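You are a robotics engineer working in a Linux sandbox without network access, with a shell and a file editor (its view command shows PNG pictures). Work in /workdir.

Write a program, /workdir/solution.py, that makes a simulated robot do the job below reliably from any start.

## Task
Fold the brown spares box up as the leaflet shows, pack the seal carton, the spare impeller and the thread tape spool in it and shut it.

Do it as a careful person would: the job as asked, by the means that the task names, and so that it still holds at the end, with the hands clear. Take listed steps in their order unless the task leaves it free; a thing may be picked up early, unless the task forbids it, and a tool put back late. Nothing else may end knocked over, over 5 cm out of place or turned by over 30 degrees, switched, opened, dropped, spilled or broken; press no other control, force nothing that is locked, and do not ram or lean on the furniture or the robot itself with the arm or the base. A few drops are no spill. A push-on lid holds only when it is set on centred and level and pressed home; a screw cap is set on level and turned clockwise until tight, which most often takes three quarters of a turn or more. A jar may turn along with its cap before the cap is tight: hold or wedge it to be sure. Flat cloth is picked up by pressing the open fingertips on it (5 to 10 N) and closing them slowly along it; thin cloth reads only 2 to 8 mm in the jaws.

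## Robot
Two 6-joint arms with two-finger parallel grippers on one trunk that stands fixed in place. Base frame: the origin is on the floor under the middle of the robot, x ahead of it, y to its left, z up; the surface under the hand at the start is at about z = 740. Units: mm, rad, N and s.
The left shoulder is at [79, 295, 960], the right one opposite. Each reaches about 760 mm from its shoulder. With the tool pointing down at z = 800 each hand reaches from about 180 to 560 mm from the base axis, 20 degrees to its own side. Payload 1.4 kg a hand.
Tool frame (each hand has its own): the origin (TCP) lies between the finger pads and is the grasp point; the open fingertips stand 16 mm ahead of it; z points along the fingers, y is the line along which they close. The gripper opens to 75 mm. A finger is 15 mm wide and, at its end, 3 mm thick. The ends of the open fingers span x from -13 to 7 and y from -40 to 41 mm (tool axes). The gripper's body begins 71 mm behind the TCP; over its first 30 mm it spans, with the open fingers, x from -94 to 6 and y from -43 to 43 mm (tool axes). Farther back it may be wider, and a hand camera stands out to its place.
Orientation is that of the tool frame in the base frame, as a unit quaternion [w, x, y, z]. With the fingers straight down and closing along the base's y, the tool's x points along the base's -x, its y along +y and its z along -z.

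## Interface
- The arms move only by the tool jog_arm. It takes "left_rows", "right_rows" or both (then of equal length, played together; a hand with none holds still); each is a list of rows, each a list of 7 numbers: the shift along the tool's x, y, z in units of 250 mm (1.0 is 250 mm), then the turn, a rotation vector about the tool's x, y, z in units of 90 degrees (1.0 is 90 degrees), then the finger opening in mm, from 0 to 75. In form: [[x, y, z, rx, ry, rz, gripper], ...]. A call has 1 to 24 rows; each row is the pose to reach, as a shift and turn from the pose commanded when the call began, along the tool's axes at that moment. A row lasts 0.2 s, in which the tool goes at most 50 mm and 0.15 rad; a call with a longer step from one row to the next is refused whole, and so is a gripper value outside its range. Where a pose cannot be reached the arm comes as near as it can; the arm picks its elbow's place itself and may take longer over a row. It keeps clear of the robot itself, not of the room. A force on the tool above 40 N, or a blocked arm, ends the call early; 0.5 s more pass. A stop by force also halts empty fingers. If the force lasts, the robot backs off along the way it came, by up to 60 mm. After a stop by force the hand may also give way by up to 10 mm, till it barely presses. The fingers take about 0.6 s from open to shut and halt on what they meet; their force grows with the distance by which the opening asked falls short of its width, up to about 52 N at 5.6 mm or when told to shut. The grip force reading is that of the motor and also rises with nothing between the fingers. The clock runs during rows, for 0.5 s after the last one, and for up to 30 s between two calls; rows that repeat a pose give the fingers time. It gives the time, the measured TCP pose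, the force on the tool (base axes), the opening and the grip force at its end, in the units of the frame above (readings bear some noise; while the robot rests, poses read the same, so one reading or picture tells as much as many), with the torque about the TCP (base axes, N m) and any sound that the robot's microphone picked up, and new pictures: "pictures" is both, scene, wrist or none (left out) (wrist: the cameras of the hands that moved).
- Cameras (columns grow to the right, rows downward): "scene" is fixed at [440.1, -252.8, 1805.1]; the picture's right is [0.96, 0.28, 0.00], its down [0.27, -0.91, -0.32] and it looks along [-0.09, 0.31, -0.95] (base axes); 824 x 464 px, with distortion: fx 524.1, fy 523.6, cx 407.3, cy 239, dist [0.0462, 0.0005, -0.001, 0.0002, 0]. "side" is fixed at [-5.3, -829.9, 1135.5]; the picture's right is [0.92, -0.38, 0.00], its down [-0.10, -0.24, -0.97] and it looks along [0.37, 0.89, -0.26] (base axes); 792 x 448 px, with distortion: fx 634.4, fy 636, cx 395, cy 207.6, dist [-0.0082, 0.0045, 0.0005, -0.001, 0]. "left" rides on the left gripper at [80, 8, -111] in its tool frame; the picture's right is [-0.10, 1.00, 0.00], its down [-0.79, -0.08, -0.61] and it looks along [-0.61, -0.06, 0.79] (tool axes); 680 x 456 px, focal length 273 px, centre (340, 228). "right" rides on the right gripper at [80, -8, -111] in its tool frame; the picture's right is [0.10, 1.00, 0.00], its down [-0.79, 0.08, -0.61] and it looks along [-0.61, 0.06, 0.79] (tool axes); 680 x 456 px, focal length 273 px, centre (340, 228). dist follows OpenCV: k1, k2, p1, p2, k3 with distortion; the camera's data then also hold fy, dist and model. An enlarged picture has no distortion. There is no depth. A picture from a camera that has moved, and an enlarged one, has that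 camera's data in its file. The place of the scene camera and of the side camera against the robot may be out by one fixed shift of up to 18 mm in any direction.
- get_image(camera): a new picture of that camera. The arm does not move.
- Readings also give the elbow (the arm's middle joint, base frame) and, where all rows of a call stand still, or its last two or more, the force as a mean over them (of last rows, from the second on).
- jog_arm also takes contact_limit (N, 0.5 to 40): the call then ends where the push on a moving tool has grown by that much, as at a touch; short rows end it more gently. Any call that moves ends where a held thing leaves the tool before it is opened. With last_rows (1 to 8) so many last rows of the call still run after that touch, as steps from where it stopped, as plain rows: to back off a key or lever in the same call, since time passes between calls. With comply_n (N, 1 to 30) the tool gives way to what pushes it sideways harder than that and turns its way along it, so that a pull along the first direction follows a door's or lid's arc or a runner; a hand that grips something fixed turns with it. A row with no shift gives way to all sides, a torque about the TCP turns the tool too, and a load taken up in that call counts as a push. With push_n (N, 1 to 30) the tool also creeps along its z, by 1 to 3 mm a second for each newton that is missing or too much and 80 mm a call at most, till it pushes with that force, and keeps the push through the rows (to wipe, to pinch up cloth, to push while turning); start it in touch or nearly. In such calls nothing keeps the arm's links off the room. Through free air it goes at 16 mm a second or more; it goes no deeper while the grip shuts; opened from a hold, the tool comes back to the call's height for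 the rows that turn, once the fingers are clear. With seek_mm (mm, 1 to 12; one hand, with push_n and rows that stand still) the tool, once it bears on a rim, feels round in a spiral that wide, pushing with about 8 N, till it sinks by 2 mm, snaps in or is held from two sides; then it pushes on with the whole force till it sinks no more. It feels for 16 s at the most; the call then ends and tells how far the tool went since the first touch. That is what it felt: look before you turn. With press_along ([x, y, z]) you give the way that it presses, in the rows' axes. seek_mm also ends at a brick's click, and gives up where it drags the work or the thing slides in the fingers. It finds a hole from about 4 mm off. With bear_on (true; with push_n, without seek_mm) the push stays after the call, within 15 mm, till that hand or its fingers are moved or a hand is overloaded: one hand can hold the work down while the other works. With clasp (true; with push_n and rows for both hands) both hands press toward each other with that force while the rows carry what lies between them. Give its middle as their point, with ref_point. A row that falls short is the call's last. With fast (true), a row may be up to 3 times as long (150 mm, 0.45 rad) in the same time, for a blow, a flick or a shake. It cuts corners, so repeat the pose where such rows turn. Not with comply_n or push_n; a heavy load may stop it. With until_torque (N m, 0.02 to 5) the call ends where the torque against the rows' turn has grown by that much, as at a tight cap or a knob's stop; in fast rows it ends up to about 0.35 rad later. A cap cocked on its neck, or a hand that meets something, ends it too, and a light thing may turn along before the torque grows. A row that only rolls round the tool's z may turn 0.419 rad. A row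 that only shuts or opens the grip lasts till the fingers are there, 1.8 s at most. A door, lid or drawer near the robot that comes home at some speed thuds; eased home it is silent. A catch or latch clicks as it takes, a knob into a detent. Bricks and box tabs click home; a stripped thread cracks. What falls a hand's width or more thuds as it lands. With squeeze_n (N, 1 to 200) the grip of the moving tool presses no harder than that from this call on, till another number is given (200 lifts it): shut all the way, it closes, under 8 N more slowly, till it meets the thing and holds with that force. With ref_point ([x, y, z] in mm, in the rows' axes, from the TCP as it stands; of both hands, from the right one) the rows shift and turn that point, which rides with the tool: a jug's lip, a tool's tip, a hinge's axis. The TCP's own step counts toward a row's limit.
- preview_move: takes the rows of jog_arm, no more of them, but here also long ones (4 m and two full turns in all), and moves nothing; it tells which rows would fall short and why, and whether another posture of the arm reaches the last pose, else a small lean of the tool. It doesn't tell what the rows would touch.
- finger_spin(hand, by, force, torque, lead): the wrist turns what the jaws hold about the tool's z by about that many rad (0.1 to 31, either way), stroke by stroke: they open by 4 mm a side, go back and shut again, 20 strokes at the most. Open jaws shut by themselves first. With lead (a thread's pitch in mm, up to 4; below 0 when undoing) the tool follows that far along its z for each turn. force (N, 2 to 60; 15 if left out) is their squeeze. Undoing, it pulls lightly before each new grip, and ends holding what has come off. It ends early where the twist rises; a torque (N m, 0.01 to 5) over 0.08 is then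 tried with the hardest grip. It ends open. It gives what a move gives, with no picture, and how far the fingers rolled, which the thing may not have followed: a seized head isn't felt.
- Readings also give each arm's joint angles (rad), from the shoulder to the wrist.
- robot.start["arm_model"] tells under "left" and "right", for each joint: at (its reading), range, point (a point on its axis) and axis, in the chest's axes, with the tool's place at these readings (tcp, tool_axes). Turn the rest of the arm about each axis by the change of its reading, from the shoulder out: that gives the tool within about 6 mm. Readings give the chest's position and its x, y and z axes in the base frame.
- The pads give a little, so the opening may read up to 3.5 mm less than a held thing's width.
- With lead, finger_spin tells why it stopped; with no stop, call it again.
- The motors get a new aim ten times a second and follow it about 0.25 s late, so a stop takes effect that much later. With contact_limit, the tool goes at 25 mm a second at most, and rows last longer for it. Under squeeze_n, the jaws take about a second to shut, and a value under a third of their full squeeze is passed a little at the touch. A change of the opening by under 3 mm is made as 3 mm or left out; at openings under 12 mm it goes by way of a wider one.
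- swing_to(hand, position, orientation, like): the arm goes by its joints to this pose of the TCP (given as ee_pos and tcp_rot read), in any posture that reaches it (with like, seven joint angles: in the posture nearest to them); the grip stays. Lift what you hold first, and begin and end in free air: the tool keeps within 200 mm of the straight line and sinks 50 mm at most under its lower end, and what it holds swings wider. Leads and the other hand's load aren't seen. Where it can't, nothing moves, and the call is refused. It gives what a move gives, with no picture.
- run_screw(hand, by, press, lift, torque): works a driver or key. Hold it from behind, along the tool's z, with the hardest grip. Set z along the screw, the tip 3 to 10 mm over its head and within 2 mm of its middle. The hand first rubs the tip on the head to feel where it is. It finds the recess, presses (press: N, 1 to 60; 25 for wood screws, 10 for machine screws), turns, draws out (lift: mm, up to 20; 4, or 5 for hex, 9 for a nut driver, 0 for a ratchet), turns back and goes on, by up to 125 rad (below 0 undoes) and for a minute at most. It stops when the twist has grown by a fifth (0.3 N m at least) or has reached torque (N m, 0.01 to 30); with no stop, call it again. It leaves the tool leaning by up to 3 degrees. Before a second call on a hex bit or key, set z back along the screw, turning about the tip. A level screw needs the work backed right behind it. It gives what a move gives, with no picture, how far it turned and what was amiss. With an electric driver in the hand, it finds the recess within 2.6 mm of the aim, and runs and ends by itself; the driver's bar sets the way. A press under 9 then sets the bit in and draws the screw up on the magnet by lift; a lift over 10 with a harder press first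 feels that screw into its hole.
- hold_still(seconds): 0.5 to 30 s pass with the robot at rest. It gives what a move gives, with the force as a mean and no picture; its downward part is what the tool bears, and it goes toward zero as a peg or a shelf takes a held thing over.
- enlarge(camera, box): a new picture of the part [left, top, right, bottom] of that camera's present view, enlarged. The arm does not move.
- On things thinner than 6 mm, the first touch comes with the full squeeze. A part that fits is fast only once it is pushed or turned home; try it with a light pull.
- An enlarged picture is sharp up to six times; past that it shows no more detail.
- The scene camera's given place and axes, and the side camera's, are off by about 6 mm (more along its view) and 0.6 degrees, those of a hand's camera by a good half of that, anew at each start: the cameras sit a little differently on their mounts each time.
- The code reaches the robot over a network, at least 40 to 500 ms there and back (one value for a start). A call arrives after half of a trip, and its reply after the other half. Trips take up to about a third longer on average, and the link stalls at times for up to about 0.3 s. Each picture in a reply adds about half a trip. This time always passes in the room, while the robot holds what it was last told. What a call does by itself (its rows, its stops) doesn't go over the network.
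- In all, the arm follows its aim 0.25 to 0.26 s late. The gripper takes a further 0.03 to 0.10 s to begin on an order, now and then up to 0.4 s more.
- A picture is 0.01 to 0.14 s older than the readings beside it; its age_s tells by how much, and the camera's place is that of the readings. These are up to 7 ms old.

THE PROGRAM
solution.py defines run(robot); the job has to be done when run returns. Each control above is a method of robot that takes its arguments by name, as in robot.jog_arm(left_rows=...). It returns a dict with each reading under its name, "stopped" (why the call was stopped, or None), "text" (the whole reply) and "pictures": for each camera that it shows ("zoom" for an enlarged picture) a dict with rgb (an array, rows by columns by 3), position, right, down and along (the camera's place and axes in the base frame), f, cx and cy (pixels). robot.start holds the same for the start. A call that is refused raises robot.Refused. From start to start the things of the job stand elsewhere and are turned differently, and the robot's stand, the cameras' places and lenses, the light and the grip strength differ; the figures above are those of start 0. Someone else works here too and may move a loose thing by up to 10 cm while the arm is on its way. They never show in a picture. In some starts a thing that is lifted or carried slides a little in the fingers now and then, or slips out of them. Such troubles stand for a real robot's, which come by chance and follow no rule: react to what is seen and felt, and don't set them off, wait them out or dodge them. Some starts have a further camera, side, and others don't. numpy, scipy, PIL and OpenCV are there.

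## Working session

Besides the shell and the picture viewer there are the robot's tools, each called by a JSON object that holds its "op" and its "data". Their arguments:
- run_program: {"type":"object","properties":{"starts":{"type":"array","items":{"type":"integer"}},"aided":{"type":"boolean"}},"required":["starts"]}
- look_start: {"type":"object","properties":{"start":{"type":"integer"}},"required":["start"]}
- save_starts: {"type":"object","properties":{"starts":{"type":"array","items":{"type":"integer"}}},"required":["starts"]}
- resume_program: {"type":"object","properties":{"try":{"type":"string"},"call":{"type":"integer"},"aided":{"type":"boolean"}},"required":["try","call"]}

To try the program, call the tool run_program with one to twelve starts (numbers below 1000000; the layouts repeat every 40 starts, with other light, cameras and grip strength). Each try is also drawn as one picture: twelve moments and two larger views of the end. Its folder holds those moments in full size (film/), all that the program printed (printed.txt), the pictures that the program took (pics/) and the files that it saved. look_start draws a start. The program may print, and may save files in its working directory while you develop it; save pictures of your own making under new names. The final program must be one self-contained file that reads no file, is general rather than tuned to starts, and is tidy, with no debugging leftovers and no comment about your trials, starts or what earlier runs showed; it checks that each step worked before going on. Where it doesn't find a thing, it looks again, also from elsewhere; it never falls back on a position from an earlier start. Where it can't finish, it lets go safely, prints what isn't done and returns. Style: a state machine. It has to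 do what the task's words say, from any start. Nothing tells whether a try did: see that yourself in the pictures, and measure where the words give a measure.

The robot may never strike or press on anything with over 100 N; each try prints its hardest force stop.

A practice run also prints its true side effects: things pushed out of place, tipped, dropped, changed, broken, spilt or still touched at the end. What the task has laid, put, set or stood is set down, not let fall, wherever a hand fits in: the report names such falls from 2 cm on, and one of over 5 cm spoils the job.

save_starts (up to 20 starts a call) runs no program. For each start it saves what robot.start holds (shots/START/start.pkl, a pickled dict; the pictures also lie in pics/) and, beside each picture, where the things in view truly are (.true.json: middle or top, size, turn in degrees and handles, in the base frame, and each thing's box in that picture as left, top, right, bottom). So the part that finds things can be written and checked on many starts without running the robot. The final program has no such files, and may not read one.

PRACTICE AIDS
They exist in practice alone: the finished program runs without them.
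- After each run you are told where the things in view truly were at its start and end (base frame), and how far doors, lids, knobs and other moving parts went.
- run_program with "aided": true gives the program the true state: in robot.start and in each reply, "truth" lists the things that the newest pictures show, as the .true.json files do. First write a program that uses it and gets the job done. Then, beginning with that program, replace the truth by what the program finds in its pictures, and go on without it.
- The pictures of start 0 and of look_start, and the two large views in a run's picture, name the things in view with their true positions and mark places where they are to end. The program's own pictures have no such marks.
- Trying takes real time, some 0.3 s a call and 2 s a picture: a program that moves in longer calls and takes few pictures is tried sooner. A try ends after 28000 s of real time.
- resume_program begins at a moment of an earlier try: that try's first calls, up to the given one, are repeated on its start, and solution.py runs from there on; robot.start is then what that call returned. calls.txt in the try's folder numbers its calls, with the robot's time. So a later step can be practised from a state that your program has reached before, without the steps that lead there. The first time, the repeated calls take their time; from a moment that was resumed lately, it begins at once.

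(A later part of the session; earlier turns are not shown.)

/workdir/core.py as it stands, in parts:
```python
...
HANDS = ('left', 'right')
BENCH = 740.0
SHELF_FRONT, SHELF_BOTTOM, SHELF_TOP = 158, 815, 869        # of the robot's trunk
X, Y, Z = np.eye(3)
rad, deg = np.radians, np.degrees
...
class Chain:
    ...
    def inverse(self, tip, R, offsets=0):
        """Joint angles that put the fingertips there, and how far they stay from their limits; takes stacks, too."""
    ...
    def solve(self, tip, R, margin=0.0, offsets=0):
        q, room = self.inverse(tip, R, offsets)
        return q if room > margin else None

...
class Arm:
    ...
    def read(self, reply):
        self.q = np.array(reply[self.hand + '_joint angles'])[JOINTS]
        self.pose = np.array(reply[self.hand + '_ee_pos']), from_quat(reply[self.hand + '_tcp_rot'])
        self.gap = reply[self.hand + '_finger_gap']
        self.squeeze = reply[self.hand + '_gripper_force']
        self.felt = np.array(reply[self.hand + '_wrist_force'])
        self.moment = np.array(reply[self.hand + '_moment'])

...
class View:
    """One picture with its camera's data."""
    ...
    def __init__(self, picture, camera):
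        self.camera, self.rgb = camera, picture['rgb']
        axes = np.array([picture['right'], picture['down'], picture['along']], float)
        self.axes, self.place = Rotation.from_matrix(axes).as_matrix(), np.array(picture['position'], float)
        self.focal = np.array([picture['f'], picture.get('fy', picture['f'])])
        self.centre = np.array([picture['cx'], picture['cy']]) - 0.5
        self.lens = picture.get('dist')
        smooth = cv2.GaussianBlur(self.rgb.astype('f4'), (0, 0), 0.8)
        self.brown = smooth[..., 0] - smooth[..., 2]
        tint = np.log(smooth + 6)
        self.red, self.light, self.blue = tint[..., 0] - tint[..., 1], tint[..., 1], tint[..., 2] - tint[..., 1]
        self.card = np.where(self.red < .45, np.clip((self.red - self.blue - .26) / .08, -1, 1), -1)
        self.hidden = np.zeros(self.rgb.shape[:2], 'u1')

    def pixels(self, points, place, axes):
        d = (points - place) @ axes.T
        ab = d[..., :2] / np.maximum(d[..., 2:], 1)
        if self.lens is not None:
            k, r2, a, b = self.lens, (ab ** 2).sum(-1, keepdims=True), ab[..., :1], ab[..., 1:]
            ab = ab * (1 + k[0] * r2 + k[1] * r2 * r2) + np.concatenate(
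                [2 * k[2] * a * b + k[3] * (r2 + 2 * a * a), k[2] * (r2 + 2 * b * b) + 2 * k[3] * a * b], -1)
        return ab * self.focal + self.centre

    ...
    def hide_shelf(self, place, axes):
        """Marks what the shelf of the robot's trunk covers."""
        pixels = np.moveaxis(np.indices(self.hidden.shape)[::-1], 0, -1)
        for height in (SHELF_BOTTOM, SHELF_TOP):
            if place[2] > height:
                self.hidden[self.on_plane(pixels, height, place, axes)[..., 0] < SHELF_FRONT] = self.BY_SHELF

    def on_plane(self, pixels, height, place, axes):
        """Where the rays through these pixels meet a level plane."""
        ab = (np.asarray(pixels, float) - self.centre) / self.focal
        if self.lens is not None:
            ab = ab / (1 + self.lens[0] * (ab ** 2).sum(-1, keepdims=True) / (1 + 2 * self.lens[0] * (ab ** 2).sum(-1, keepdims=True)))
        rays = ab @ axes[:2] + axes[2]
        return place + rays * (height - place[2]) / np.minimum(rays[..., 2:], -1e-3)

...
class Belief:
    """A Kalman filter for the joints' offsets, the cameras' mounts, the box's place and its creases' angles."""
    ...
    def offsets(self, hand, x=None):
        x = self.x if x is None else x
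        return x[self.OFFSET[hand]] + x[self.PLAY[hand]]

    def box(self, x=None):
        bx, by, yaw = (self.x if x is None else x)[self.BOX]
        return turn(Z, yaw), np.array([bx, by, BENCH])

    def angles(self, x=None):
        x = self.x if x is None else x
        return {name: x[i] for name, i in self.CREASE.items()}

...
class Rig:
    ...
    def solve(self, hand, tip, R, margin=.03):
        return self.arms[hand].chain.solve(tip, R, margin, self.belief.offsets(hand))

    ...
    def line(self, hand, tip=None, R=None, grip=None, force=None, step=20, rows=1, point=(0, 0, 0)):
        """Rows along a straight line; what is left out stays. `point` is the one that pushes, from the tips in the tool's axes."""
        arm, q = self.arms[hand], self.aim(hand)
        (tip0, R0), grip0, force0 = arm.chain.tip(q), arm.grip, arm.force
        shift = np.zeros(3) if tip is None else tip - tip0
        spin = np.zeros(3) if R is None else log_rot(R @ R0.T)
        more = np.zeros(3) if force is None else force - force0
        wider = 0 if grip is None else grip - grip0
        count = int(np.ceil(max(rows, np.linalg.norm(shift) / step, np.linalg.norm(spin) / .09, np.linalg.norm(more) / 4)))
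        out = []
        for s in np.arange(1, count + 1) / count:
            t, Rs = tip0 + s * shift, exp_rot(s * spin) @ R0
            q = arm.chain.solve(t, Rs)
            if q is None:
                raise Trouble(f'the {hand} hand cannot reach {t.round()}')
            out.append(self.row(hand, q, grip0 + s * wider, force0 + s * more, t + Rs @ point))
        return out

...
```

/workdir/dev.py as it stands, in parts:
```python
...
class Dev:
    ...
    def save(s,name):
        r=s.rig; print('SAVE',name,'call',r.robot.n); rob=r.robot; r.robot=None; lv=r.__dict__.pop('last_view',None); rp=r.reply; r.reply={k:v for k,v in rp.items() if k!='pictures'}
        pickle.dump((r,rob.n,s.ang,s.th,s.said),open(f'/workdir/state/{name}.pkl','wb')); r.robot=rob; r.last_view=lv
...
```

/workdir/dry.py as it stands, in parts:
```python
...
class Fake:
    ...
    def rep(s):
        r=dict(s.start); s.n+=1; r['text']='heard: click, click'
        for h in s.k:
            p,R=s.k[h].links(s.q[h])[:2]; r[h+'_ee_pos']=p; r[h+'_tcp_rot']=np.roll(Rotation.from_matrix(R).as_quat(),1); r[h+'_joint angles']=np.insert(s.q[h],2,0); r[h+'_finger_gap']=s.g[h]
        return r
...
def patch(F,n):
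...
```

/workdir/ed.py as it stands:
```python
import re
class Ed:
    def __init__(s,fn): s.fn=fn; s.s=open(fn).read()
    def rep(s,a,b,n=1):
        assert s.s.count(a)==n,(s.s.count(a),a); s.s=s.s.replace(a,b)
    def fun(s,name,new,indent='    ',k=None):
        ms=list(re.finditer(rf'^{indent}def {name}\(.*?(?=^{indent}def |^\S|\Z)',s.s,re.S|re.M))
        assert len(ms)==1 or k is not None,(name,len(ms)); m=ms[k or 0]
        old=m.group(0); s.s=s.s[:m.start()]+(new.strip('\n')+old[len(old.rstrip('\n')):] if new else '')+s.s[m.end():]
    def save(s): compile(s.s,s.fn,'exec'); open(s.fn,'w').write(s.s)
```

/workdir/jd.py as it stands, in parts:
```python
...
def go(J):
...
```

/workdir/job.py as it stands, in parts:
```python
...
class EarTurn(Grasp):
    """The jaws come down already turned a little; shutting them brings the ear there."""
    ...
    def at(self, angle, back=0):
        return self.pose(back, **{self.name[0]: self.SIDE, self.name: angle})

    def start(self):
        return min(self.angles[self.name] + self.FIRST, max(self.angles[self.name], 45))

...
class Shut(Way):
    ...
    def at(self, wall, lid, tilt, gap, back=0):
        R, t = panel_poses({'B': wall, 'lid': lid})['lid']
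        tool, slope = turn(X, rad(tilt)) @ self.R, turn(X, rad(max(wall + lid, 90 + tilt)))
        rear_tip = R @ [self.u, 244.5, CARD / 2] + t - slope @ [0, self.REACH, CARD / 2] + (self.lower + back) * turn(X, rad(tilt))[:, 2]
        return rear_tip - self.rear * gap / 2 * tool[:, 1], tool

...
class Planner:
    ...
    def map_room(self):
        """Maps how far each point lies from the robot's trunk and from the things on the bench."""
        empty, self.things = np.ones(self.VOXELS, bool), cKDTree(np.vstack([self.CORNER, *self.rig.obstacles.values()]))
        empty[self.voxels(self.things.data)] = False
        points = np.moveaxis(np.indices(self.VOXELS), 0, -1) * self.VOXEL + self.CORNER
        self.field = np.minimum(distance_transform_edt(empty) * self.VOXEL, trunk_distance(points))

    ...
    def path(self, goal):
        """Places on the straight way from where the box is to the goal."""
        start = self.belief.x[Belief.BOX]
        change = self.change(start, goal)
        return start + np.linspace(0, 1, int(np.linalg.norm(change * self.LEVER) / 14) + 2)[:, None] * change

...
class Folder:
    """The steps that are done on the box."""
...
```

```bash
cd /workdir && cat > p8.py <<'EOF'
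from ed import Ed
e=Ed('core.py')
e.rep("""        smooth = cv2.GaussianBlur(self.rgb.astype('f4'), (0, 0), 0.8)
""","""        smooth = cv2.GaussianBlur(self.rgb.astype('f4'), (0, 0), 0.8)
        smooth *= self.white_balance(smooth)
""")
e.rep("""    def pixels(self, points, place, axes):
        d = (points""","""    def white_balance(self, rgb):
        \"\"\"The gains that make the gripper, or in the scene picture the trunk's shelf, as grey as they are.\"\"\"
        height, width = rgb.shape[:2]
        grey = rgb[int(.78 * height):int(.95 * height), int(.35 * width):int(.65 * width)].reshape(-1, 3)
        if self.camera not in HANDS:
            u, v = self.pixels(np.mgrid[0:130:4, -300:300:4, SHELF_TOP:SHELF_TOP + 1].reshape(3, -1).T, self.place, self.axes).astype(int).T
            shown = (u >= 0) & (u < width) & (v >= 0) & (v < height)
            grey = rgb[v[shown], u[shown]]
        return np.median((grey[:, 1:2] + 1) / (grey + 1), 0) * (1.01, 1, 1.015) if len(grey) > 100 else 1

    def pixels(self, points, place, axes):
        d = (points""")
e.rep("""                self.hidden[self.on_plane(pixels, height, place, axes)[..., 0] < SHELF_FRONT] = self.BY_SHELF""",
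"""                spots = self.on_plane(pixels, height, place, axes)
                self.hidden[(spots[..., 0] < SHELF_FRONT) & (abs(spots[..., 1]) < SHELF_END)] = self.BY_SHELF""")
e.rep("SHELF_FRONT, SHELF_BOTTOM, SHELF_TOP = 158, 815, 869        #","SHELF_FRONT, SHELF_END, SHELF_BOTTOM, SHELF_TOP = 158, 395, 815, 869        #")
e.save()
EOF
python p8.py; python - <<'EOF'
from dev import *
import json,glob
np.set_printoptions(precision=3)
for r,c in(('089_start17','right'),('089_start17','scene'),('089_start15','left')):
    g=[]
    for f in sorted(glob.glob(f'runs/{r}/pics/*{c}.png'))[::2]:
        j=json.load(open(f[:-3]+'json')); j=j.get('camera',j) if isinstance(j.get('camera'),dict) else j
        s=pickle.load(open(f'shots/{r.split("start")[1]}/start.pkl','rb'))['pictures'][c]; s=dict(s,rgb=cv2.imread(f)[...,::-1]); v=View(s,c); g.append(v.white_balance(cv2.GaussianBlur(v.rgb.astype('f4'),(0,0),.8)))
    g=np.array(g); print(r,c,len(g),g.mean(0),g.std(0),g.min(0),g.max(0))
s=pickle.load(open('shots/17/start.pkl','rb'))['pictures']['scene']; v=View(s,'scene'); H,W=v.red.shape
print(v.on_plane(np.array([[140*W/600,172*H/400],[60*W/600,215*H/400]]),869,v.place,v.axes))
EOF
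cat > t14.py <<'EOF'
from dry import *
F=Fake(16); patch(F,16); J,d=start(F,'089_16_330',aided=False); J.belief.x[Belief.BOX]=[361,101,rad(-21)]
p=J.folder.planner; p.map_room(); a=J.belief.angles(); print({k:round(v) for k,v in a.items()})
w=EarTurn('RF',a,-1,0); np.set_printoptions(precision=2); ch=J.rig.arms['right'].chain; print(ch.low,ch.high)
R,t=J.belief.box()
for ang in (w.start(),30,45,60,75,90,105,120,135,148):
    tip,Rr=w.at(ang); q,sl=ch.inverse(R@tip+t,R@Rr,J.belief.offsets('right')); print(ang,R@tip+t,q,sl,ch.solve(R@tip+t,R@Rr))
EOF
python t14.py; sed -n '/    def inverse/,/    def surface/p' core.py; sed -n '/^class Roll/,/^class Planner/p' job.py
```

```text
089_start17 right 14 [0.839 1.    1.121] [0.004 0.    0.011] [0.833 1.    1.109] [0.844 1.    1.147]
089_start17 scene 62 [0.968 1.    1.008] [0.001 0.    0.002] [0.967 1.    1.006] [0.97  1.    1.014]
089_start15 left 28 [1.015 1.    0.974] [0.005 0.    0.011] [1.006 1.    0.961] [1.021 1.    0.99 ]
[[157.253 405.353 869.   ]
 [-70.403 412.985 869.   ]]
{'R': 88, 'L': 87, 'RB': 88, 'RF': -13, 'LB': 88, 'LF': -9, 'F': 1, 'T': -1, 'I': 15, 'B': 1, 'lid': -1, 'flap': -1, 'RW': 0, 'LW': 0}
[-2.58 -1.54  0.03 -1.54  0.03 -2.06] [3.02 2.06 3.05 1.54 3.11 2.06]
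8.908776890714321 [398.03 -29.38 778.32] [ 0.69  0.98  1.13  1.06  1.53 -0.36] 0.6780308470740536 [ 0.69  0.98  1.13  1.06  1.53 -0.36]
30 [385.24 -18.46 779.15] [0.69 0.98 1.13 1.06 1.53 0.01] 0.6788098995602316 [0.69 0.98 1.13 1.06 1.53 0.01]
45 [378.98  -8.22 779.65] [0.69 0.98 1.13 1.06 1.53 0.27] 0.6783371258958747 [0.69 0.98 1.13 1.06 1.53 0.27]
60 [375.58   3.29 780.03] [0.69 0.98 1.12 1.06 1.53 0.54] 0.6770392220273496 [0.69 0.98 1.12 1.06 1.53 0.54]
75 [375.27  15.29 780.28] [0.7  0.98 1.12 1.06 1.53 0.8 ] 0.6750005876008598 [0.7  0.98 1.12 1.06 1.53 0.8 ]
90 [378.08  26.96 780.36] [0.7  0.98 1.12 1.07 1.53 1.06] 0.6723546402138759 [0.7  0.98 1.12 1.07 1.53 1.06]
105 [383.8   37.52 780.28] [0.7  0.99 1.11 1.07 1.53 1.32] 0.6692761351524507 [0.7  0.99 1.11 1.07 1.53 1.32]
120 [392.06  46.23 780.03] [0.7  0.99 1.11 1.07 1.53 1.59] 0.6659707181748106 [0.7  0.99 1.11 1.07 1.53 1.59]
135 [402.29  52.51 779.65] [0.7  0.99 1.1  1.07 1.53 1.85] 0.6626620489820506 [0.7  0.99 1.1  1.07 1.53 1.85]
148 [412.21  55.64 779.23] [0.7  0.99 1.1  1.07 1.53 2.07] 0.2634410240603599 None
    def inverse(self, tip, R, offsets=0):
        """Joint angles that put the fingertips there, and how far they stay from their limits; takes stacks, too."""
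        x, z = R[..., 0], R[..., 2]
        wrist = tip - R @ self.hand_length - self.foot
        heading = np.arctan2(wrist[..., 1], wrist[..., 0])
        ahead = np.stack([np.cos(heading), np.sin(heading), 0 * heading], -1)
        normal = np.cross(Z, ahead)
        pitch = np.arctan2((z * ahead).sum(-1), z[..., 2]) % (2 * np.pi)
        fifth = np.cross(normal, z)
        roll = np.arctan2((x * np.cross(z, fifth)).sum(-1), (x * fifth).sum(-1))
        end = wrist[..., 2] + 1j * (wrist * ahead).sum(-1) - self.shoulder - self.wrist_length * np.exp(1j * pitch)
        upper, fore = abs(self.upper), abs(self.fore)
        cosine = (abs(end) ** 2 - upper ** 2 - fore ** 2) / (2 * upper * fore)
        elbow = np.arccos(np.clip(cosine, -1, 1)) - np.angle(self.fore / self.upper)
        lift = np.angle(end / (self.upper + self.fore * np.exp(1j * elbow)))
        side = np.arcsin(np.clip((z * normal).sum(-1), -1, 1))
        q = np.stack([self.sign * heading, lift, elbow, pitch - lift - elbow,
                      np.pi / 2 - self.sign * side, self.sign * roll], -1)
        room = np.minimum(q - offsets - self.low, self.high - q + offsets) * [1.5, 1.5, 1.5, 1.5, 1.5, 2.5]
        return q, np.minimum(room.min(-1), 2 * (0.995 - abs(cosine)))

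    def solve(self, tip, R, margin=0.0, offsets=0):
        q, room = self.inverse(tip, R, offsets)
        return q if room > margin else None

    def torques(self, q, force, at):
        """Joint torques of gravity, and those that make the point `at` push with `force`."""
        p, R, points, axes = self.links(q)
        centres = np.vstack([(points[1:5] + points[2:6]) / 2, p + R @ [-30, 0, -100]])
        weights = 9.81 * np.array([1.4, 1.0, .45, .4, .9])
        gravity = [0] + [-np.cross(axes[j], weights[j - 1:] @ (centres[j - 1:] - points[j]))[2] for j in range(1, 6)]
        return np.array(gravity) / 1000, np.cross(axes, at - points) @ force / 1000

    def surface(self, q, gap, radii=LINKS[:3]):
class Roll(Across):
    """The front wall: it is raised by its inner wall, its top crease is broken, and its inner wall is rolled over."""

    # the wall's angle, that of both top creases together, the push inward and downward
    RISE = np.array([(0, 65, 0, 0), (15, 58, 5, 1), (35, 45, 5, 2.5), (60, 30, 4, 3), (86, 15, 2.5, 4)])
    # the outer fingertip's height, the hand's tilt, the opening, the push inward and downward
    TUCK = np.array([(48, -40, 75, 3.5, 0), (48, -40, 50, 3, .5), (47, -20, 48, 2, 2), (43, 0, 46, 1, 3), (29, 0, 40, 0, 3.5), (9, 0, 36, 0, 3)])
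    RAISED, FLAT, LOW, TOP, AGAIN = 48, 10, 22, 100, (68, 52)      # angles of the wall and of its top while the top crease is broken
    LOCKED = dict(F=89.6, T=81, I=98.4)

    def __init__(self, side, lean):
        super().__init__('F', side, lean)
        self.inner = Across('I', side, lean)
        self.touches = 'F', 'T', 'I', 'LF', 'RF'
        self.outcomes = [dict(zip('FTI', angles)) for angles in (
            (0, 0, 20), (25, 2, 22), (50, 2, 22), (22, 52, 20), (18, 75, 32), (50, 55, 25), (55, 60, 55))] + [self.LOCKED]

    def by_inner_wall(self, wall, bend, radius):
        """The jaws hold the inner wall, their tips so far from its crease."""
        return self.pose(*(55 * ray(wall) + 6.9 * ray(wall + min(bend / 2, 10)) + radius * ray(wall + bend) + [0, 1.5]), wall + bend - 90)

    def deep(self, wall, top, back=0):
        """The jaws hold the inner wall and the wall's top as one; their tips lie just short of the top crease."""
        return self.pose(*(55 * ray(wall) + (back + 1) * ray(wall + top) + [0, 1.5]), wall + top - 90)

    def behind(self, wall, off=0, back=0):
        """The jaws are wide open, the outer finger lies behind the wall's top."""
        tilt = np.interp(wall, [40, 80], [-25, self.TUCK[0, 1]])
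        top = 55.5 * ray(wall) + 1.5 * ray(wall - 90) + [off, 1.5]
        return self.pose(*(top - np.interp(wall, [25, 60], [6, 9]) * ray(max(wall, 90 + tilt)) + back * ray(90 + tilt)), tilt, 37.5)

    def astride(self, height, tilt, gap):
        """The outer finger keeps the wall upright, the inner one bears on the inner wall."""
        return self.pose(2.5 + tilt / 40, height, tilt, gap / 2)

    def keys(self):
        return ([*self.inner.scoop_keys(), (self.by_inner_wall(*self.RISE[-1, :2], 38), 3), (self.deep(self.RAISED, self.FLAT, 80), 75),
                 (self.deep(self.LOW, self.TOP), 3), (self.deep(*self.AGAIN), 3), (self.behind(30, 10, 60), 75), (self.behind(30), 75)]
                + [(self.astride(*k[:3]), k[2]) for k in self.TUCK[[0, 3]]] + [(self.astride(w, 0, 40), 40) for w in (7, 80)])


class Take:
    """The jaws round a part; the direction of the hand's camera is in the part's frame."""

    def __init__(self, direction, lean):
        self.direction, self.lean = direction, lean
        self.tip, self.R = 6 * abs(sin(lean)) * Z, upright(heading(direction), lean)

    def pose(self, place, up=0):
        return self.tip + [*place[:2], BENCH + up], turn(Z, place[2]) @ self.R


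class Put(Way):
    """A part is lowered into the box, as near to its slot as the walls and the other parts let it and the fingers."""

    WALLS = np.array([(-85, -58), (85, 61.5)])
    FLOOR = np.array([(-81, -53), (81, 61.5)])      # what the wings and the flap leave free
    CLEAR = 72                                      # a part is edged this far from the middle, well out of the wings' way
    ABOVE, touches = 73, ('L', 'R', 'F', 'T', 'I', 'LF', 'RF', 'LB', 'RB')

    def __init__(self, part, direction, lean, hands, others):
        self.take, self.hands, self.gap = Take(direction, lean), hands, part.width + 8
        fingers = (hand_points(self.gap) - TIP * Z) @ self.take.R.T + self.take.tip + CARD * Z
        fingers = fingers[fingers[:, 2] < 61]
        low = np.maximum(self.WALLS[0] - fingers[:, :2].min(0), self.FLOOR[0] - part.body[:, :2].min(0)) + 3.5
        high = np.minimum(self.WALLS[1] - fingers[:, :2].max(0), self.FLOOR[1] - part.body[:, :2].max(0)) - 3.5
        spots = np.insert(np.clip(np.mgrid[-8:9:2, -12:13:6].reshape(2, -1).T + part.slot, low, high), 2, 0, axis=1)
        moving = np.vstack([fingers[fingers[:, 2] < 34], part.body[part.body[:, 2] == 0] + 2 * CARD * Z])
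        room = np.minimum(others.query(spots[:, None] + moving, distance_upper_bound=9)[0].min(1), 8)
        costs = np.abs(spots[:, :2] - part.slot) @ [1.2, .7] + 4 * (8 - room)
        best = np.argmin(costs)
        self.spot, self.cost = spots[best], costs[best] + .1 * abs(lean)
        self.fits = (low <= high).all() and room[best] > 2.5 and abs(self.spot[0] - part.slot[0]) < 9
        self.final = np.array([np.clip(self.spot[0], *np.array([-1, 1]) * (self.CLEAR - part.body[:, 0].max())), *self.spot[1:]])
        self.label = (part.name, direction, lean, self.spot[:2], round(room[best], 1))

    def pose(self, up=0, spot=None):
        return self.take.pose(self.spot if spot is None else spot, CARD + up - BENCH)

    def keys(self):
        return [(self.pose(self.ABOVE), self.gap), (self.pose(), self.gap)]


def place_frames(places):
    """Rotations and shifts of box frames from rows of x, y and yaw."""
    c, s, zero = np.cos(places[:, 2]), np.sin(places[:, 2]), np.zeros(len(places))
    return np.stack([c, -s, zero, s, c, zero, zero, zero, zero + 1], -1).reshape(-1, 3, 3), np.c_[places[:, :2], zero + BENCH]


# ---------------------------------------------------------------- where to do a step

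class Planner:
```

```bash
cd /workdir && grep -n "def solve" -A3 core.py | tail -5; grep -n "chain.solve" core.py job.py sv.py; cat > p9.py <<'EOF'
from ed import Ed
e=Ed('core.py')
e.rep("q = arm.chain.solve(t, Rs)\n","q = self.solve(hand, t, Rs, -.02)\n")
e.rep("= 158, 395, 815, 869","= 158, 420, 815, 869")
e.save()
EOF
python p9.py; grep -h " up \| roll " runs/08[789]*/log.txt | cut -c1-175 | awk '/^ up/{u=$0;next}{print u; print "      " $0}' | sed 's/\[[0-9]*, -\?[0-9]*\] -\?[0-9.]*//; s/F\[.*//' | head -50; cat > solution.py <<'EOF'
import sys; sys.path.insert(0,'/workdir')
from jd import *
def run(robot):
    J,d=start(robot,'089_15_437'); J.GOES=7
    def tuck(self,hand,way): J.extra=(hand,way); d.save(); print('SAVED',J.rig.robot.n); raise Halt
    Folder.tuck=tuck
    go(J); print(open('log.txt').read()[-1500:])
EOF
```

```text
--
656:    def solve(self, hand, tip, R, margin=.03):
657-        return self.arms[hand].chain.solve(tip, R, margin, self.belief.offsets(hand))
658-
659-    def aim(self, hand):
core.py:657:        return self.arms[hand].chain.solve(tip, R, margin, self.belief.offsets(hand))
core.py:718:            q = arm.chain.solve(t, Rs)
core.py:803:        start, goal = self.aim(hand), arm.chain.solve(tip, R)
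job.py:377:        self.resting = {hand: arm.chain.surface(arm.chain.solve(*rig.REST[hand]), 75, KEPT_CLEAR) for hand, arm in rig.arms.items()}
 up 1.24 [-0.3  1.4 -0.4] {'B': 7.2, 'F': 80.4}  tilt 7 750.0 [ -0.3 -37.9  72.7] 
       roll [-1.   9.2 33.4] {'L': 92.1, 'LF': 113.0, 'B': 4.4, 'F': 79.3, 'T': -4.7, 'I': 118.8, 'R': 88.5}  tilt 4 747.0 [ -1.  -41.8  43.4] 
 up 1.0 [-2.9  0.9 -0.5] {'L': 86.3, 'LF': 89.3, 'B': 4.1, 'F': 87.2}  tilt 4 746.0 [ -2.9 -38.4  72.6] 
       roll [-4.3  0.1 -4.1] {'B': -0.0, 'F': 88.9, 'T': 32.5, 'I': 114.2, 'R': 88.2}  [ -4.3 -50.9   5.9] 
 up 1.0 [-1.2  2.2 -0.6] {'L': 86.4, 'LF': 90.7, 'B': 2.2, 'F': 90.4}  tilt 2 744.0 [ -1.2 -37.1  72.5] 
       roll [-5.2  1.3 -5.5] {'LF': 89.4, 'B': -0.0, 'F': 88.2, 'T': 43.4, 'I': 103.9}  [ -5.2 -49.7   4.6] 
 up 1.0 [0.1 2.5 1.4] {'L': 86.4, 'LF': 90.7, 'B': 1.9, 'F': 90.4}  tilt 2 744.0 [  0.1 -36.8  74.5] 
       roll [-4.5  1.2 -4.8] {'LF': 89.4, 'B': -0.1, 'F': 88.3, 'T': 43.7, 'I': 104.8}  [ -4.5 -49.8   5.2] 
 up 1.0 [-1.1  2.1 -0.2] {'L': 86.4, 'LF': 90.7, 'B': 2.2, 'F': 90.4}  tilt 2 744.0 [ -1.1 -37.2  72.9] 
       roll [-4.2  1.5 -4.3] {'LF': 89.4, 'B': -0.1, 'F': 88.3, 'T': 43.8, 'I': 104.8}  [ -4.2 -49.5   5.7] 
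 up 1.0 [-1.9  2.8  2.3] {'L': 86.4, 'LB': 87.3, 'LF': 90.7, 'B': 2.1, 'F': 90.4}  tilt 2 744.0 [ -1.9 -36.4  75.5] 
       roll [-5.9  2.  -7.1] {'LF': 89.4, 'B': -0.0, 'F': 88.3, 'T': 43.2, 'I': 105.5}  [ -5.9 -49.    3. ] 
 up 1.0 [-0.7  1.4 -0.5] {'L': 86.5, 'LF': 90.6, 'B': 1.0, 'F': 90.4}  tilt 1 743.0 [ -0.7 -37.9  72.6] 
       roll [-4.1  1.3 -6.7] {'LF': 89.4, 'B': -0.0, 'F': 88.5, 'T': 43.9, 'I': 105.9}  [ -4.1 -49.7   3.4] 
 up 1.18 [-2.2  1.5 -2.9] {'RF': 89.2, 'F': 86.1, 'B': 3.2}  tilt 3 745.0 [ -2.2 -37.8  70.2] 
       roll [-3.   2.3 -3.1] {'R': 90.1, 'F': 89.9, 'B': -0.0, 'T': 97.6, 'I': 52.8, 'L': 90.2, 'LF': 90.3}  [ -3.  -48.7   6.9] 
 up 1.0 [ 2.2  1.4 -0.8] {'B': 2.3, 'F': 87.4}  tilt 2 744.0 [  2.2 -37.8  72.3] 
       roll [ 2.7  1.4 -1.6] {'L': 90.1, 'B': -0.0, 'F': 89.9, 'T': 97.4, 'I': 52.3, 'R': 90.2}  [  2.7 -49.6   8.4] 
 up 1.0 [-0.4  1.4  0.7] {'RF': 89.5, 'F': 89.3, 'B': 2.0, 'LF': 91.4}  tilt 2 744.0 [ -0.4 -37.8  73.9] 
       roll [0.6 0.5 3.8] {'R': 90.0, 'F': 90.4, 'B': -0.0, 'T': 98.0, 'I': 51.2, 'L': 90.3, 'LF': 90.5}  [  0.6 -50.5  13.8] 
 up 1.0 [ 0.7  2.9 -0.5] {'RF': 90.4, 'B': 1.6, 'F': 90.4}  tilt 2 743.0 [  0.7 -36.3  72.7] 
       roll [0.2 2.  0.8] {'R': 90.0, 'B': -0.0, 'T': 97.8, 'I': 52.7, 'L': 90.0}  [  0.2 -49.   10.8] 
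 up 1.0 [2.6 1.8 3.9] {'B': 3.7, 'F': 87.9}  tilt 4 746.0 [  2.6 -37.4  77.1] 
       roll [3.2 1.5 7.1] {'L': 90.2, 'LF': 91.0, 'B': -0.0, 'F': 90.1, 'T': 97.6, 'I': 47.1, 'R': 90.0}  [  3.2 -49.5  17.2] 
 up 1.0 [-0.6  0.3  1.5] {'RF': 89.6, 'B': 2.0, 'F': 89.2, 'LF': 89.9}  tilt 2 744.0 [ -0.6 -39.   74.7] 
       roll [0.7 0.8 2.7] {'R': 90.0, 'B': -0.0, 'T': 96.6, 'I': 51.5, 'L': 90.0}  [  0.7 -50.2  12.7] 
 up 1.0 [-1.4  1.   1.8] {'RF': 91.2, 'F': 90.4, 'B': 1.2, 'LF': 90.3}  tilt 1 743.0 [ -1.4 -38.3  73.9] 
       roll [-2.   1.9  2.4] {'R': 90.0, 'RF': 89.5, 'F': 88.7, 'B': -0.0, 'T': 97.2, 'I': 52.2, 'L': 90.0}  [ -2.  -49.1  11.4] 
 up 1.0 [-0.4  1.1  2.3] {'LF': 91.4, 'B': 1.8, 'F': 90.5, 'RF': 91.1}  tilt 2 744.0 [ -0.4 -38.2  75.4] 
       roll [1.5 1.3 3.7] {'L': 90.1, 'LF': 90.0, 'B': -0.0, 'T': 97.9, 'I': 51.2, 'R': 90.1, 'RF': 90.0}  [  1.5 -49.7  13.7] 
 up 1.0 [1.2 1.8 2.4] {'LF': 91.6, 'F': 89.6, 'B': 2.2, 'RF': 90.5}  tilt 2 744.0 [  1.2 -37.5  75.5] 
       roll [0.8 1.1 3.5] {'L': 90.2, 'LF': 90.5, 'B': -0.0, 'T': 97.6, 'I': 51.8, 'R': 90.0, 'RF': 89.6}  [  0.8 -49.9  13.6] 
 up 1.0 [2.6 1.1 1.3] {'RF': 90.3, 'B': 1.1, 'F': 90.4, 'LF': 92.0}  tilt 1 743.0 [  2.6 -38.2  74.5] 
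       roll [1.9 1.3 1.9] {'R': 90.0, 'B': -0.0, 'T': 97.8, 'I': 52.6, 'L': 90.2, 'LF': 91.1}  [  1.9 -49.7  11.9] 
 up 1.0 [2.6 1.1 1.3] {'RF': 90.3, 'B': 1.1, 'F': 90.4, 'LF': 92.0}  tilt 1 743.0 [  2.6 -38.2  74.5] 
        # 776 the right forearm leant on something, up to 6 N
 up 1.0 [2.6 1.1 1.3] {'RF': 90.3, 'B': 1.1, 'F': 90.4, 'LF': 92.0}  tilt 1 743.0 [  2.6 -38.2  74.5] 
        # 779 the right forearm leant on something, up to 5 N
 up 1.0 [2.6 1.1 1.3] {'RF': 90.3, 'B': 1.1, 'F': 90.4, 'LF': 92.0}  tilt 1 743.0 [  2.6 -38.2  74.5] 
        # 780 the right forearm leant on something, up to 5 N
 up 1.0 [2.6 1.1 1.3] {'RF': 90.3, 'B': 1.1, 'F': 90.4, 'LF': 92.0}  tilt 1 743.0 [  2.6 -38.2  74.5] 
        # 908 the right forearm leant on something, up to 7 N
 up 1.0 [2.6 1.1 1.3] {'RF': 90.3, 'B': 1.1, 'F': 90.4, 'LF': 92.0}  tilt 1 743.0 [  2.6 -38.2  74.5] 
        # 911 the right forearm leant on something, up to 5 N
 up 1.0 [2.6 1.1 1.3] {'RF': 90.3, 'B': 1.1, 'F': 90.4, 'LF': 92.0}  tilt 1 743.0 [  2.6 -38.2  74.5] 
        # 912 the right forearm leant on something, up to 7 N
 up 1.0 [0.6 2.8 3.6] {'LF': 92.5, 'F': 90.5, 'B': 2.1, 'RF': 91.1}  tilt 2 744.0 [  0.6 -36.4  76.8] 
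       roll [2.  3.  3.1] {'L': 90.3, 'LF': 90.9, 'B': -0.0, 'T': 98.0, 'I': 52.1, 'R': 90.2}  [  2.  -48.   13.2] 
 up 1.0 [-1.3 -1.  -2.3] {'B': 4.4, 'F': 78.3, 'lid': 2.0}  tilt 6 751.0 [ -1.3 -40.2  70.9] 
       roll [-1.7  9.6 34.3] {'R': 89.1, 'B': 5.7, 'T': -5.7, 'I': 119.1, 'lid': -0.0, 'L': 92.2, 'LF': 116.7}  tilt 6 748.0 [ -1.7 -41.4  44.4] 
```

{"op": "resume_program", "data": {"try": "089_start15", "call": 437, "aided": true}}

```text
start 15: the program ran to its end; ended at 1015 s after 69 calls; force stops 0; side effects: sp box lid is still touched; picture: runs/090_start15/film.png
truly, at the start (base frame, mm): brown spares box middle [422.0, 42.0, 741.0], turned 34.0 degrees; seal carton middle [326.0, -178.0, 752.0], turned -99.0 degrees; brown spares box inside top [421.0, 43.0, 743.0], turned 34.0 degrees; spare impeller middle [545.0, -195.0, 751.0], turned -108.0 degrees; thread tape spool middle [392.0, -341.0, 749.0], turned 55.0 degrees; brown spares box left back ear middle [276.0, 56.0, 741.0], turned to 0.0 degrees (shut 90.0, open 0.0); brown spares box back wall middle [370.0, 120.0, 741.0], turned to -0.0 degrees (shut 90.0, open 0.0); brown spares box left side middle [327.0, -21.0, 741.0], turned to -0.0 degrees (shut 90.0, open 0.0); brown spares box left lid wing middle [234.0, 140.0, 741.0], turned to 0.0 degrees (shut 90.0, open 0.0); brown spares box lid middle [321.0, 194.0, 741.0], turned to -0.0 degrees (shut 90.0, open 0.0); brown spares box left front ear middle [378.0, -99.0, 741.0], turned to -0.0 degrees (shut 90.0, open 0.0); brown spares box right back ear middle [466.0, 182.0, 741.0], turned to 0.0 degrees (shut 90.0, open 0.0); brown spares box front wall middle [474.0, -37.0, 741.0], turned to -0.0 degrees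 (shut 90.0, open 0.0); brown spares box right side middle [518.0, 105.0, 741.0], turned to -0.0 degrees (shut 90.0, open 0.0); brown spares box right lid wing middle [405.0, 253.0, 741.0], turned to 0.0 degrees (shut 90.0, open 0.0); brown spares box lid flap middle [275.0, 265.0, 741.0], turned to -0.0 degrees (shut 90.0, open 0.0)
truly, at the end (base frame, mm): brown spares box middle [420.0, 33.0, 741.0], turned 15.0 degrees; seal carton middle [326.0, -178.0, 752.0], turned -99.0 degrees; brown spares box inside top [420.0, 35.0, 743.0], turned 15.0 degrees; spare impeller middle [545.0, -195.0, 751.0], turned -108.0 degrees; thread tape spool middle [392.0, -341.0, 749.0], turned 55.0 degrees; brown spares box lid middle [373.0, 210.0, 741.0], turned to 0.0 degrees (shut 90.0, open 0.0); brown spares box back wall middle [396.0, 124.0, 741.0], turned to -0.0 degrees (shut 90.0, open 0.0); brown spares box inner wall middle [447.0, -68.0, 804.0], turned to 16.7 degrees (shut 90.0, open 0.0); brown spares box left back ear middle [347.0, 80.0, 771.0], turned to 88.1 degrees (shut 90.0, open 0.0); brown spares box right back ear middle [460.0, 110.0, 770.0], turned to 87.9 degrees (shut 90.0, open 0.0); brown spares box wall top middle [449.0, -76.0, 775.0], turned to 56.9 degrees (shut 90.0, open 0.0); brown spares box left lid wing middle [273.0, 187.0, 742.0], turned to 0.2 degrees (shut 90.0, open 0.0); brown spares box right lid wing middle [471.0, 240.0, 742.0], turned to 0.5 degrees (shut 90.0, open 0.0); brown spares box left front ear middle [380.0, -44.0, 771.0], turned to 87.9 degrees (shut 90.0, open 0.0); brown spares box front wall middle [443.0, -53.0, 757.0], turned to 33.1 degrees (shut 90.0, open 0.0); brown spares box lid flap middle [351.0, 292.0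, 742.0], turned to 0.1 degrees (shut 90.0, open 0.0)
truly, parts that move: brown spares box left back ear turns from 90 (shut) to 0 (open) degrees: 0 at the start, -21.6 to 148 on the way, 88.1 at the end; brown spares box back wall turns from 90 (shut) to 0 (open) degrees: -0 at the start, -0.8 to 2.3 on the way, -0 at the end; brown spares box left side turns from 90 (shut) to 0 (open) degrees: -0 at the start, -0 to 145.6 on the way, 86 at the end; brown spares box left lid wing turns from 90 (shut) to 0 (open) degrees: 0 at the start, 0 to 0.2 on the way, 0.2 at the end; brown spares box lid turns from 90 (shut) to 0 (open) degrees: -0 at the start, -0.2 to 0.6 on the way, 0 at the end; brown spares box left front ear turns from 90 (shut) to 0 (open) degrees: -0 at the start, -21.4 to 147.5 on the way, 87.9 at the end; brown spares box right back ear turns from 90 (shut) to 0 (open) degrees: 0 at the start, -27.8 to 147.9 on the way, 87.9 at the end; brown spares box front wall turns from 90 (shut) to 0 (open) degrees: -0 at the start, -0.4 to 85.7 on the way, 33.1 at the end

== FRONT_WALL call 437 t=889 box (400,59,-14)
slide left ('L', 1, 0) [440.  60.] 6.03
 seen {} fit 1.00 {} [441, 56] 5.0
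slide left ('L', 1, 0) [420.  40.] 15.64
 seen {} fit 1.00 {} [421, 34] 15.0
plan right ('F', 1, 10, 0) ('hold', 150, 240, 0)
 rise {'RF': 89.1, 'F': 85.0, 'T': 0.2, 'I': 17.0, 'LF': 89.0} [421, 34] 15.0 [  0.6 -63.  103.3] F[-2.5 -4.1  1.9] g2.0/51.7 hold 10.7
 risen 0 {} [421, 34] 15.0 [  0.6 -61.8 103.3] F[-1.4 -4.1  2.8] g2.0/51.6 hold 11.1
 seen {'F': '48+-0.8', 'I': '19+-1.7'} fit 1.00 {'F': 47.6, 'I': 20.0, 'LF': 88.0} [420, 33] 15.0
 deep 0 0.69 [-0.4 -1.2 -0. ] {'RF': 87.9, 'I': 11.4} [420, 33] 15.0 [  -0.4 -105.3   44. ] F[-2.   0.8 -0.6] g2.4/51.5 hold 11.4
 top {'F': 10.7, 'T': 97.3, 'I': 15.8} [420, 33] 15.0 [   0.1 -119.6   17.4] F[-0.7 -1.3  4.2] g2.7/51.8 hold 11.2
 again {'B': 2.3, 'F': 60.3, 'T': 50.8, 'I': 7.9} [420, 33] 15.0 tilt 2 744.0 [ -0.1 -89.4  58.7] F[-1.8 -3.8  0.5] g2.2/52.4 hold 9.7
 seen {'F': '35+-1.3', 'T': '50+-5.2', 'I': '22+-4.6'} fit 1.00 {'B': -0.0, 'F': 33.1, 'T': 56.9, 'I': 16.7} [420, 33] 15.0
SAVED 506
halted
```

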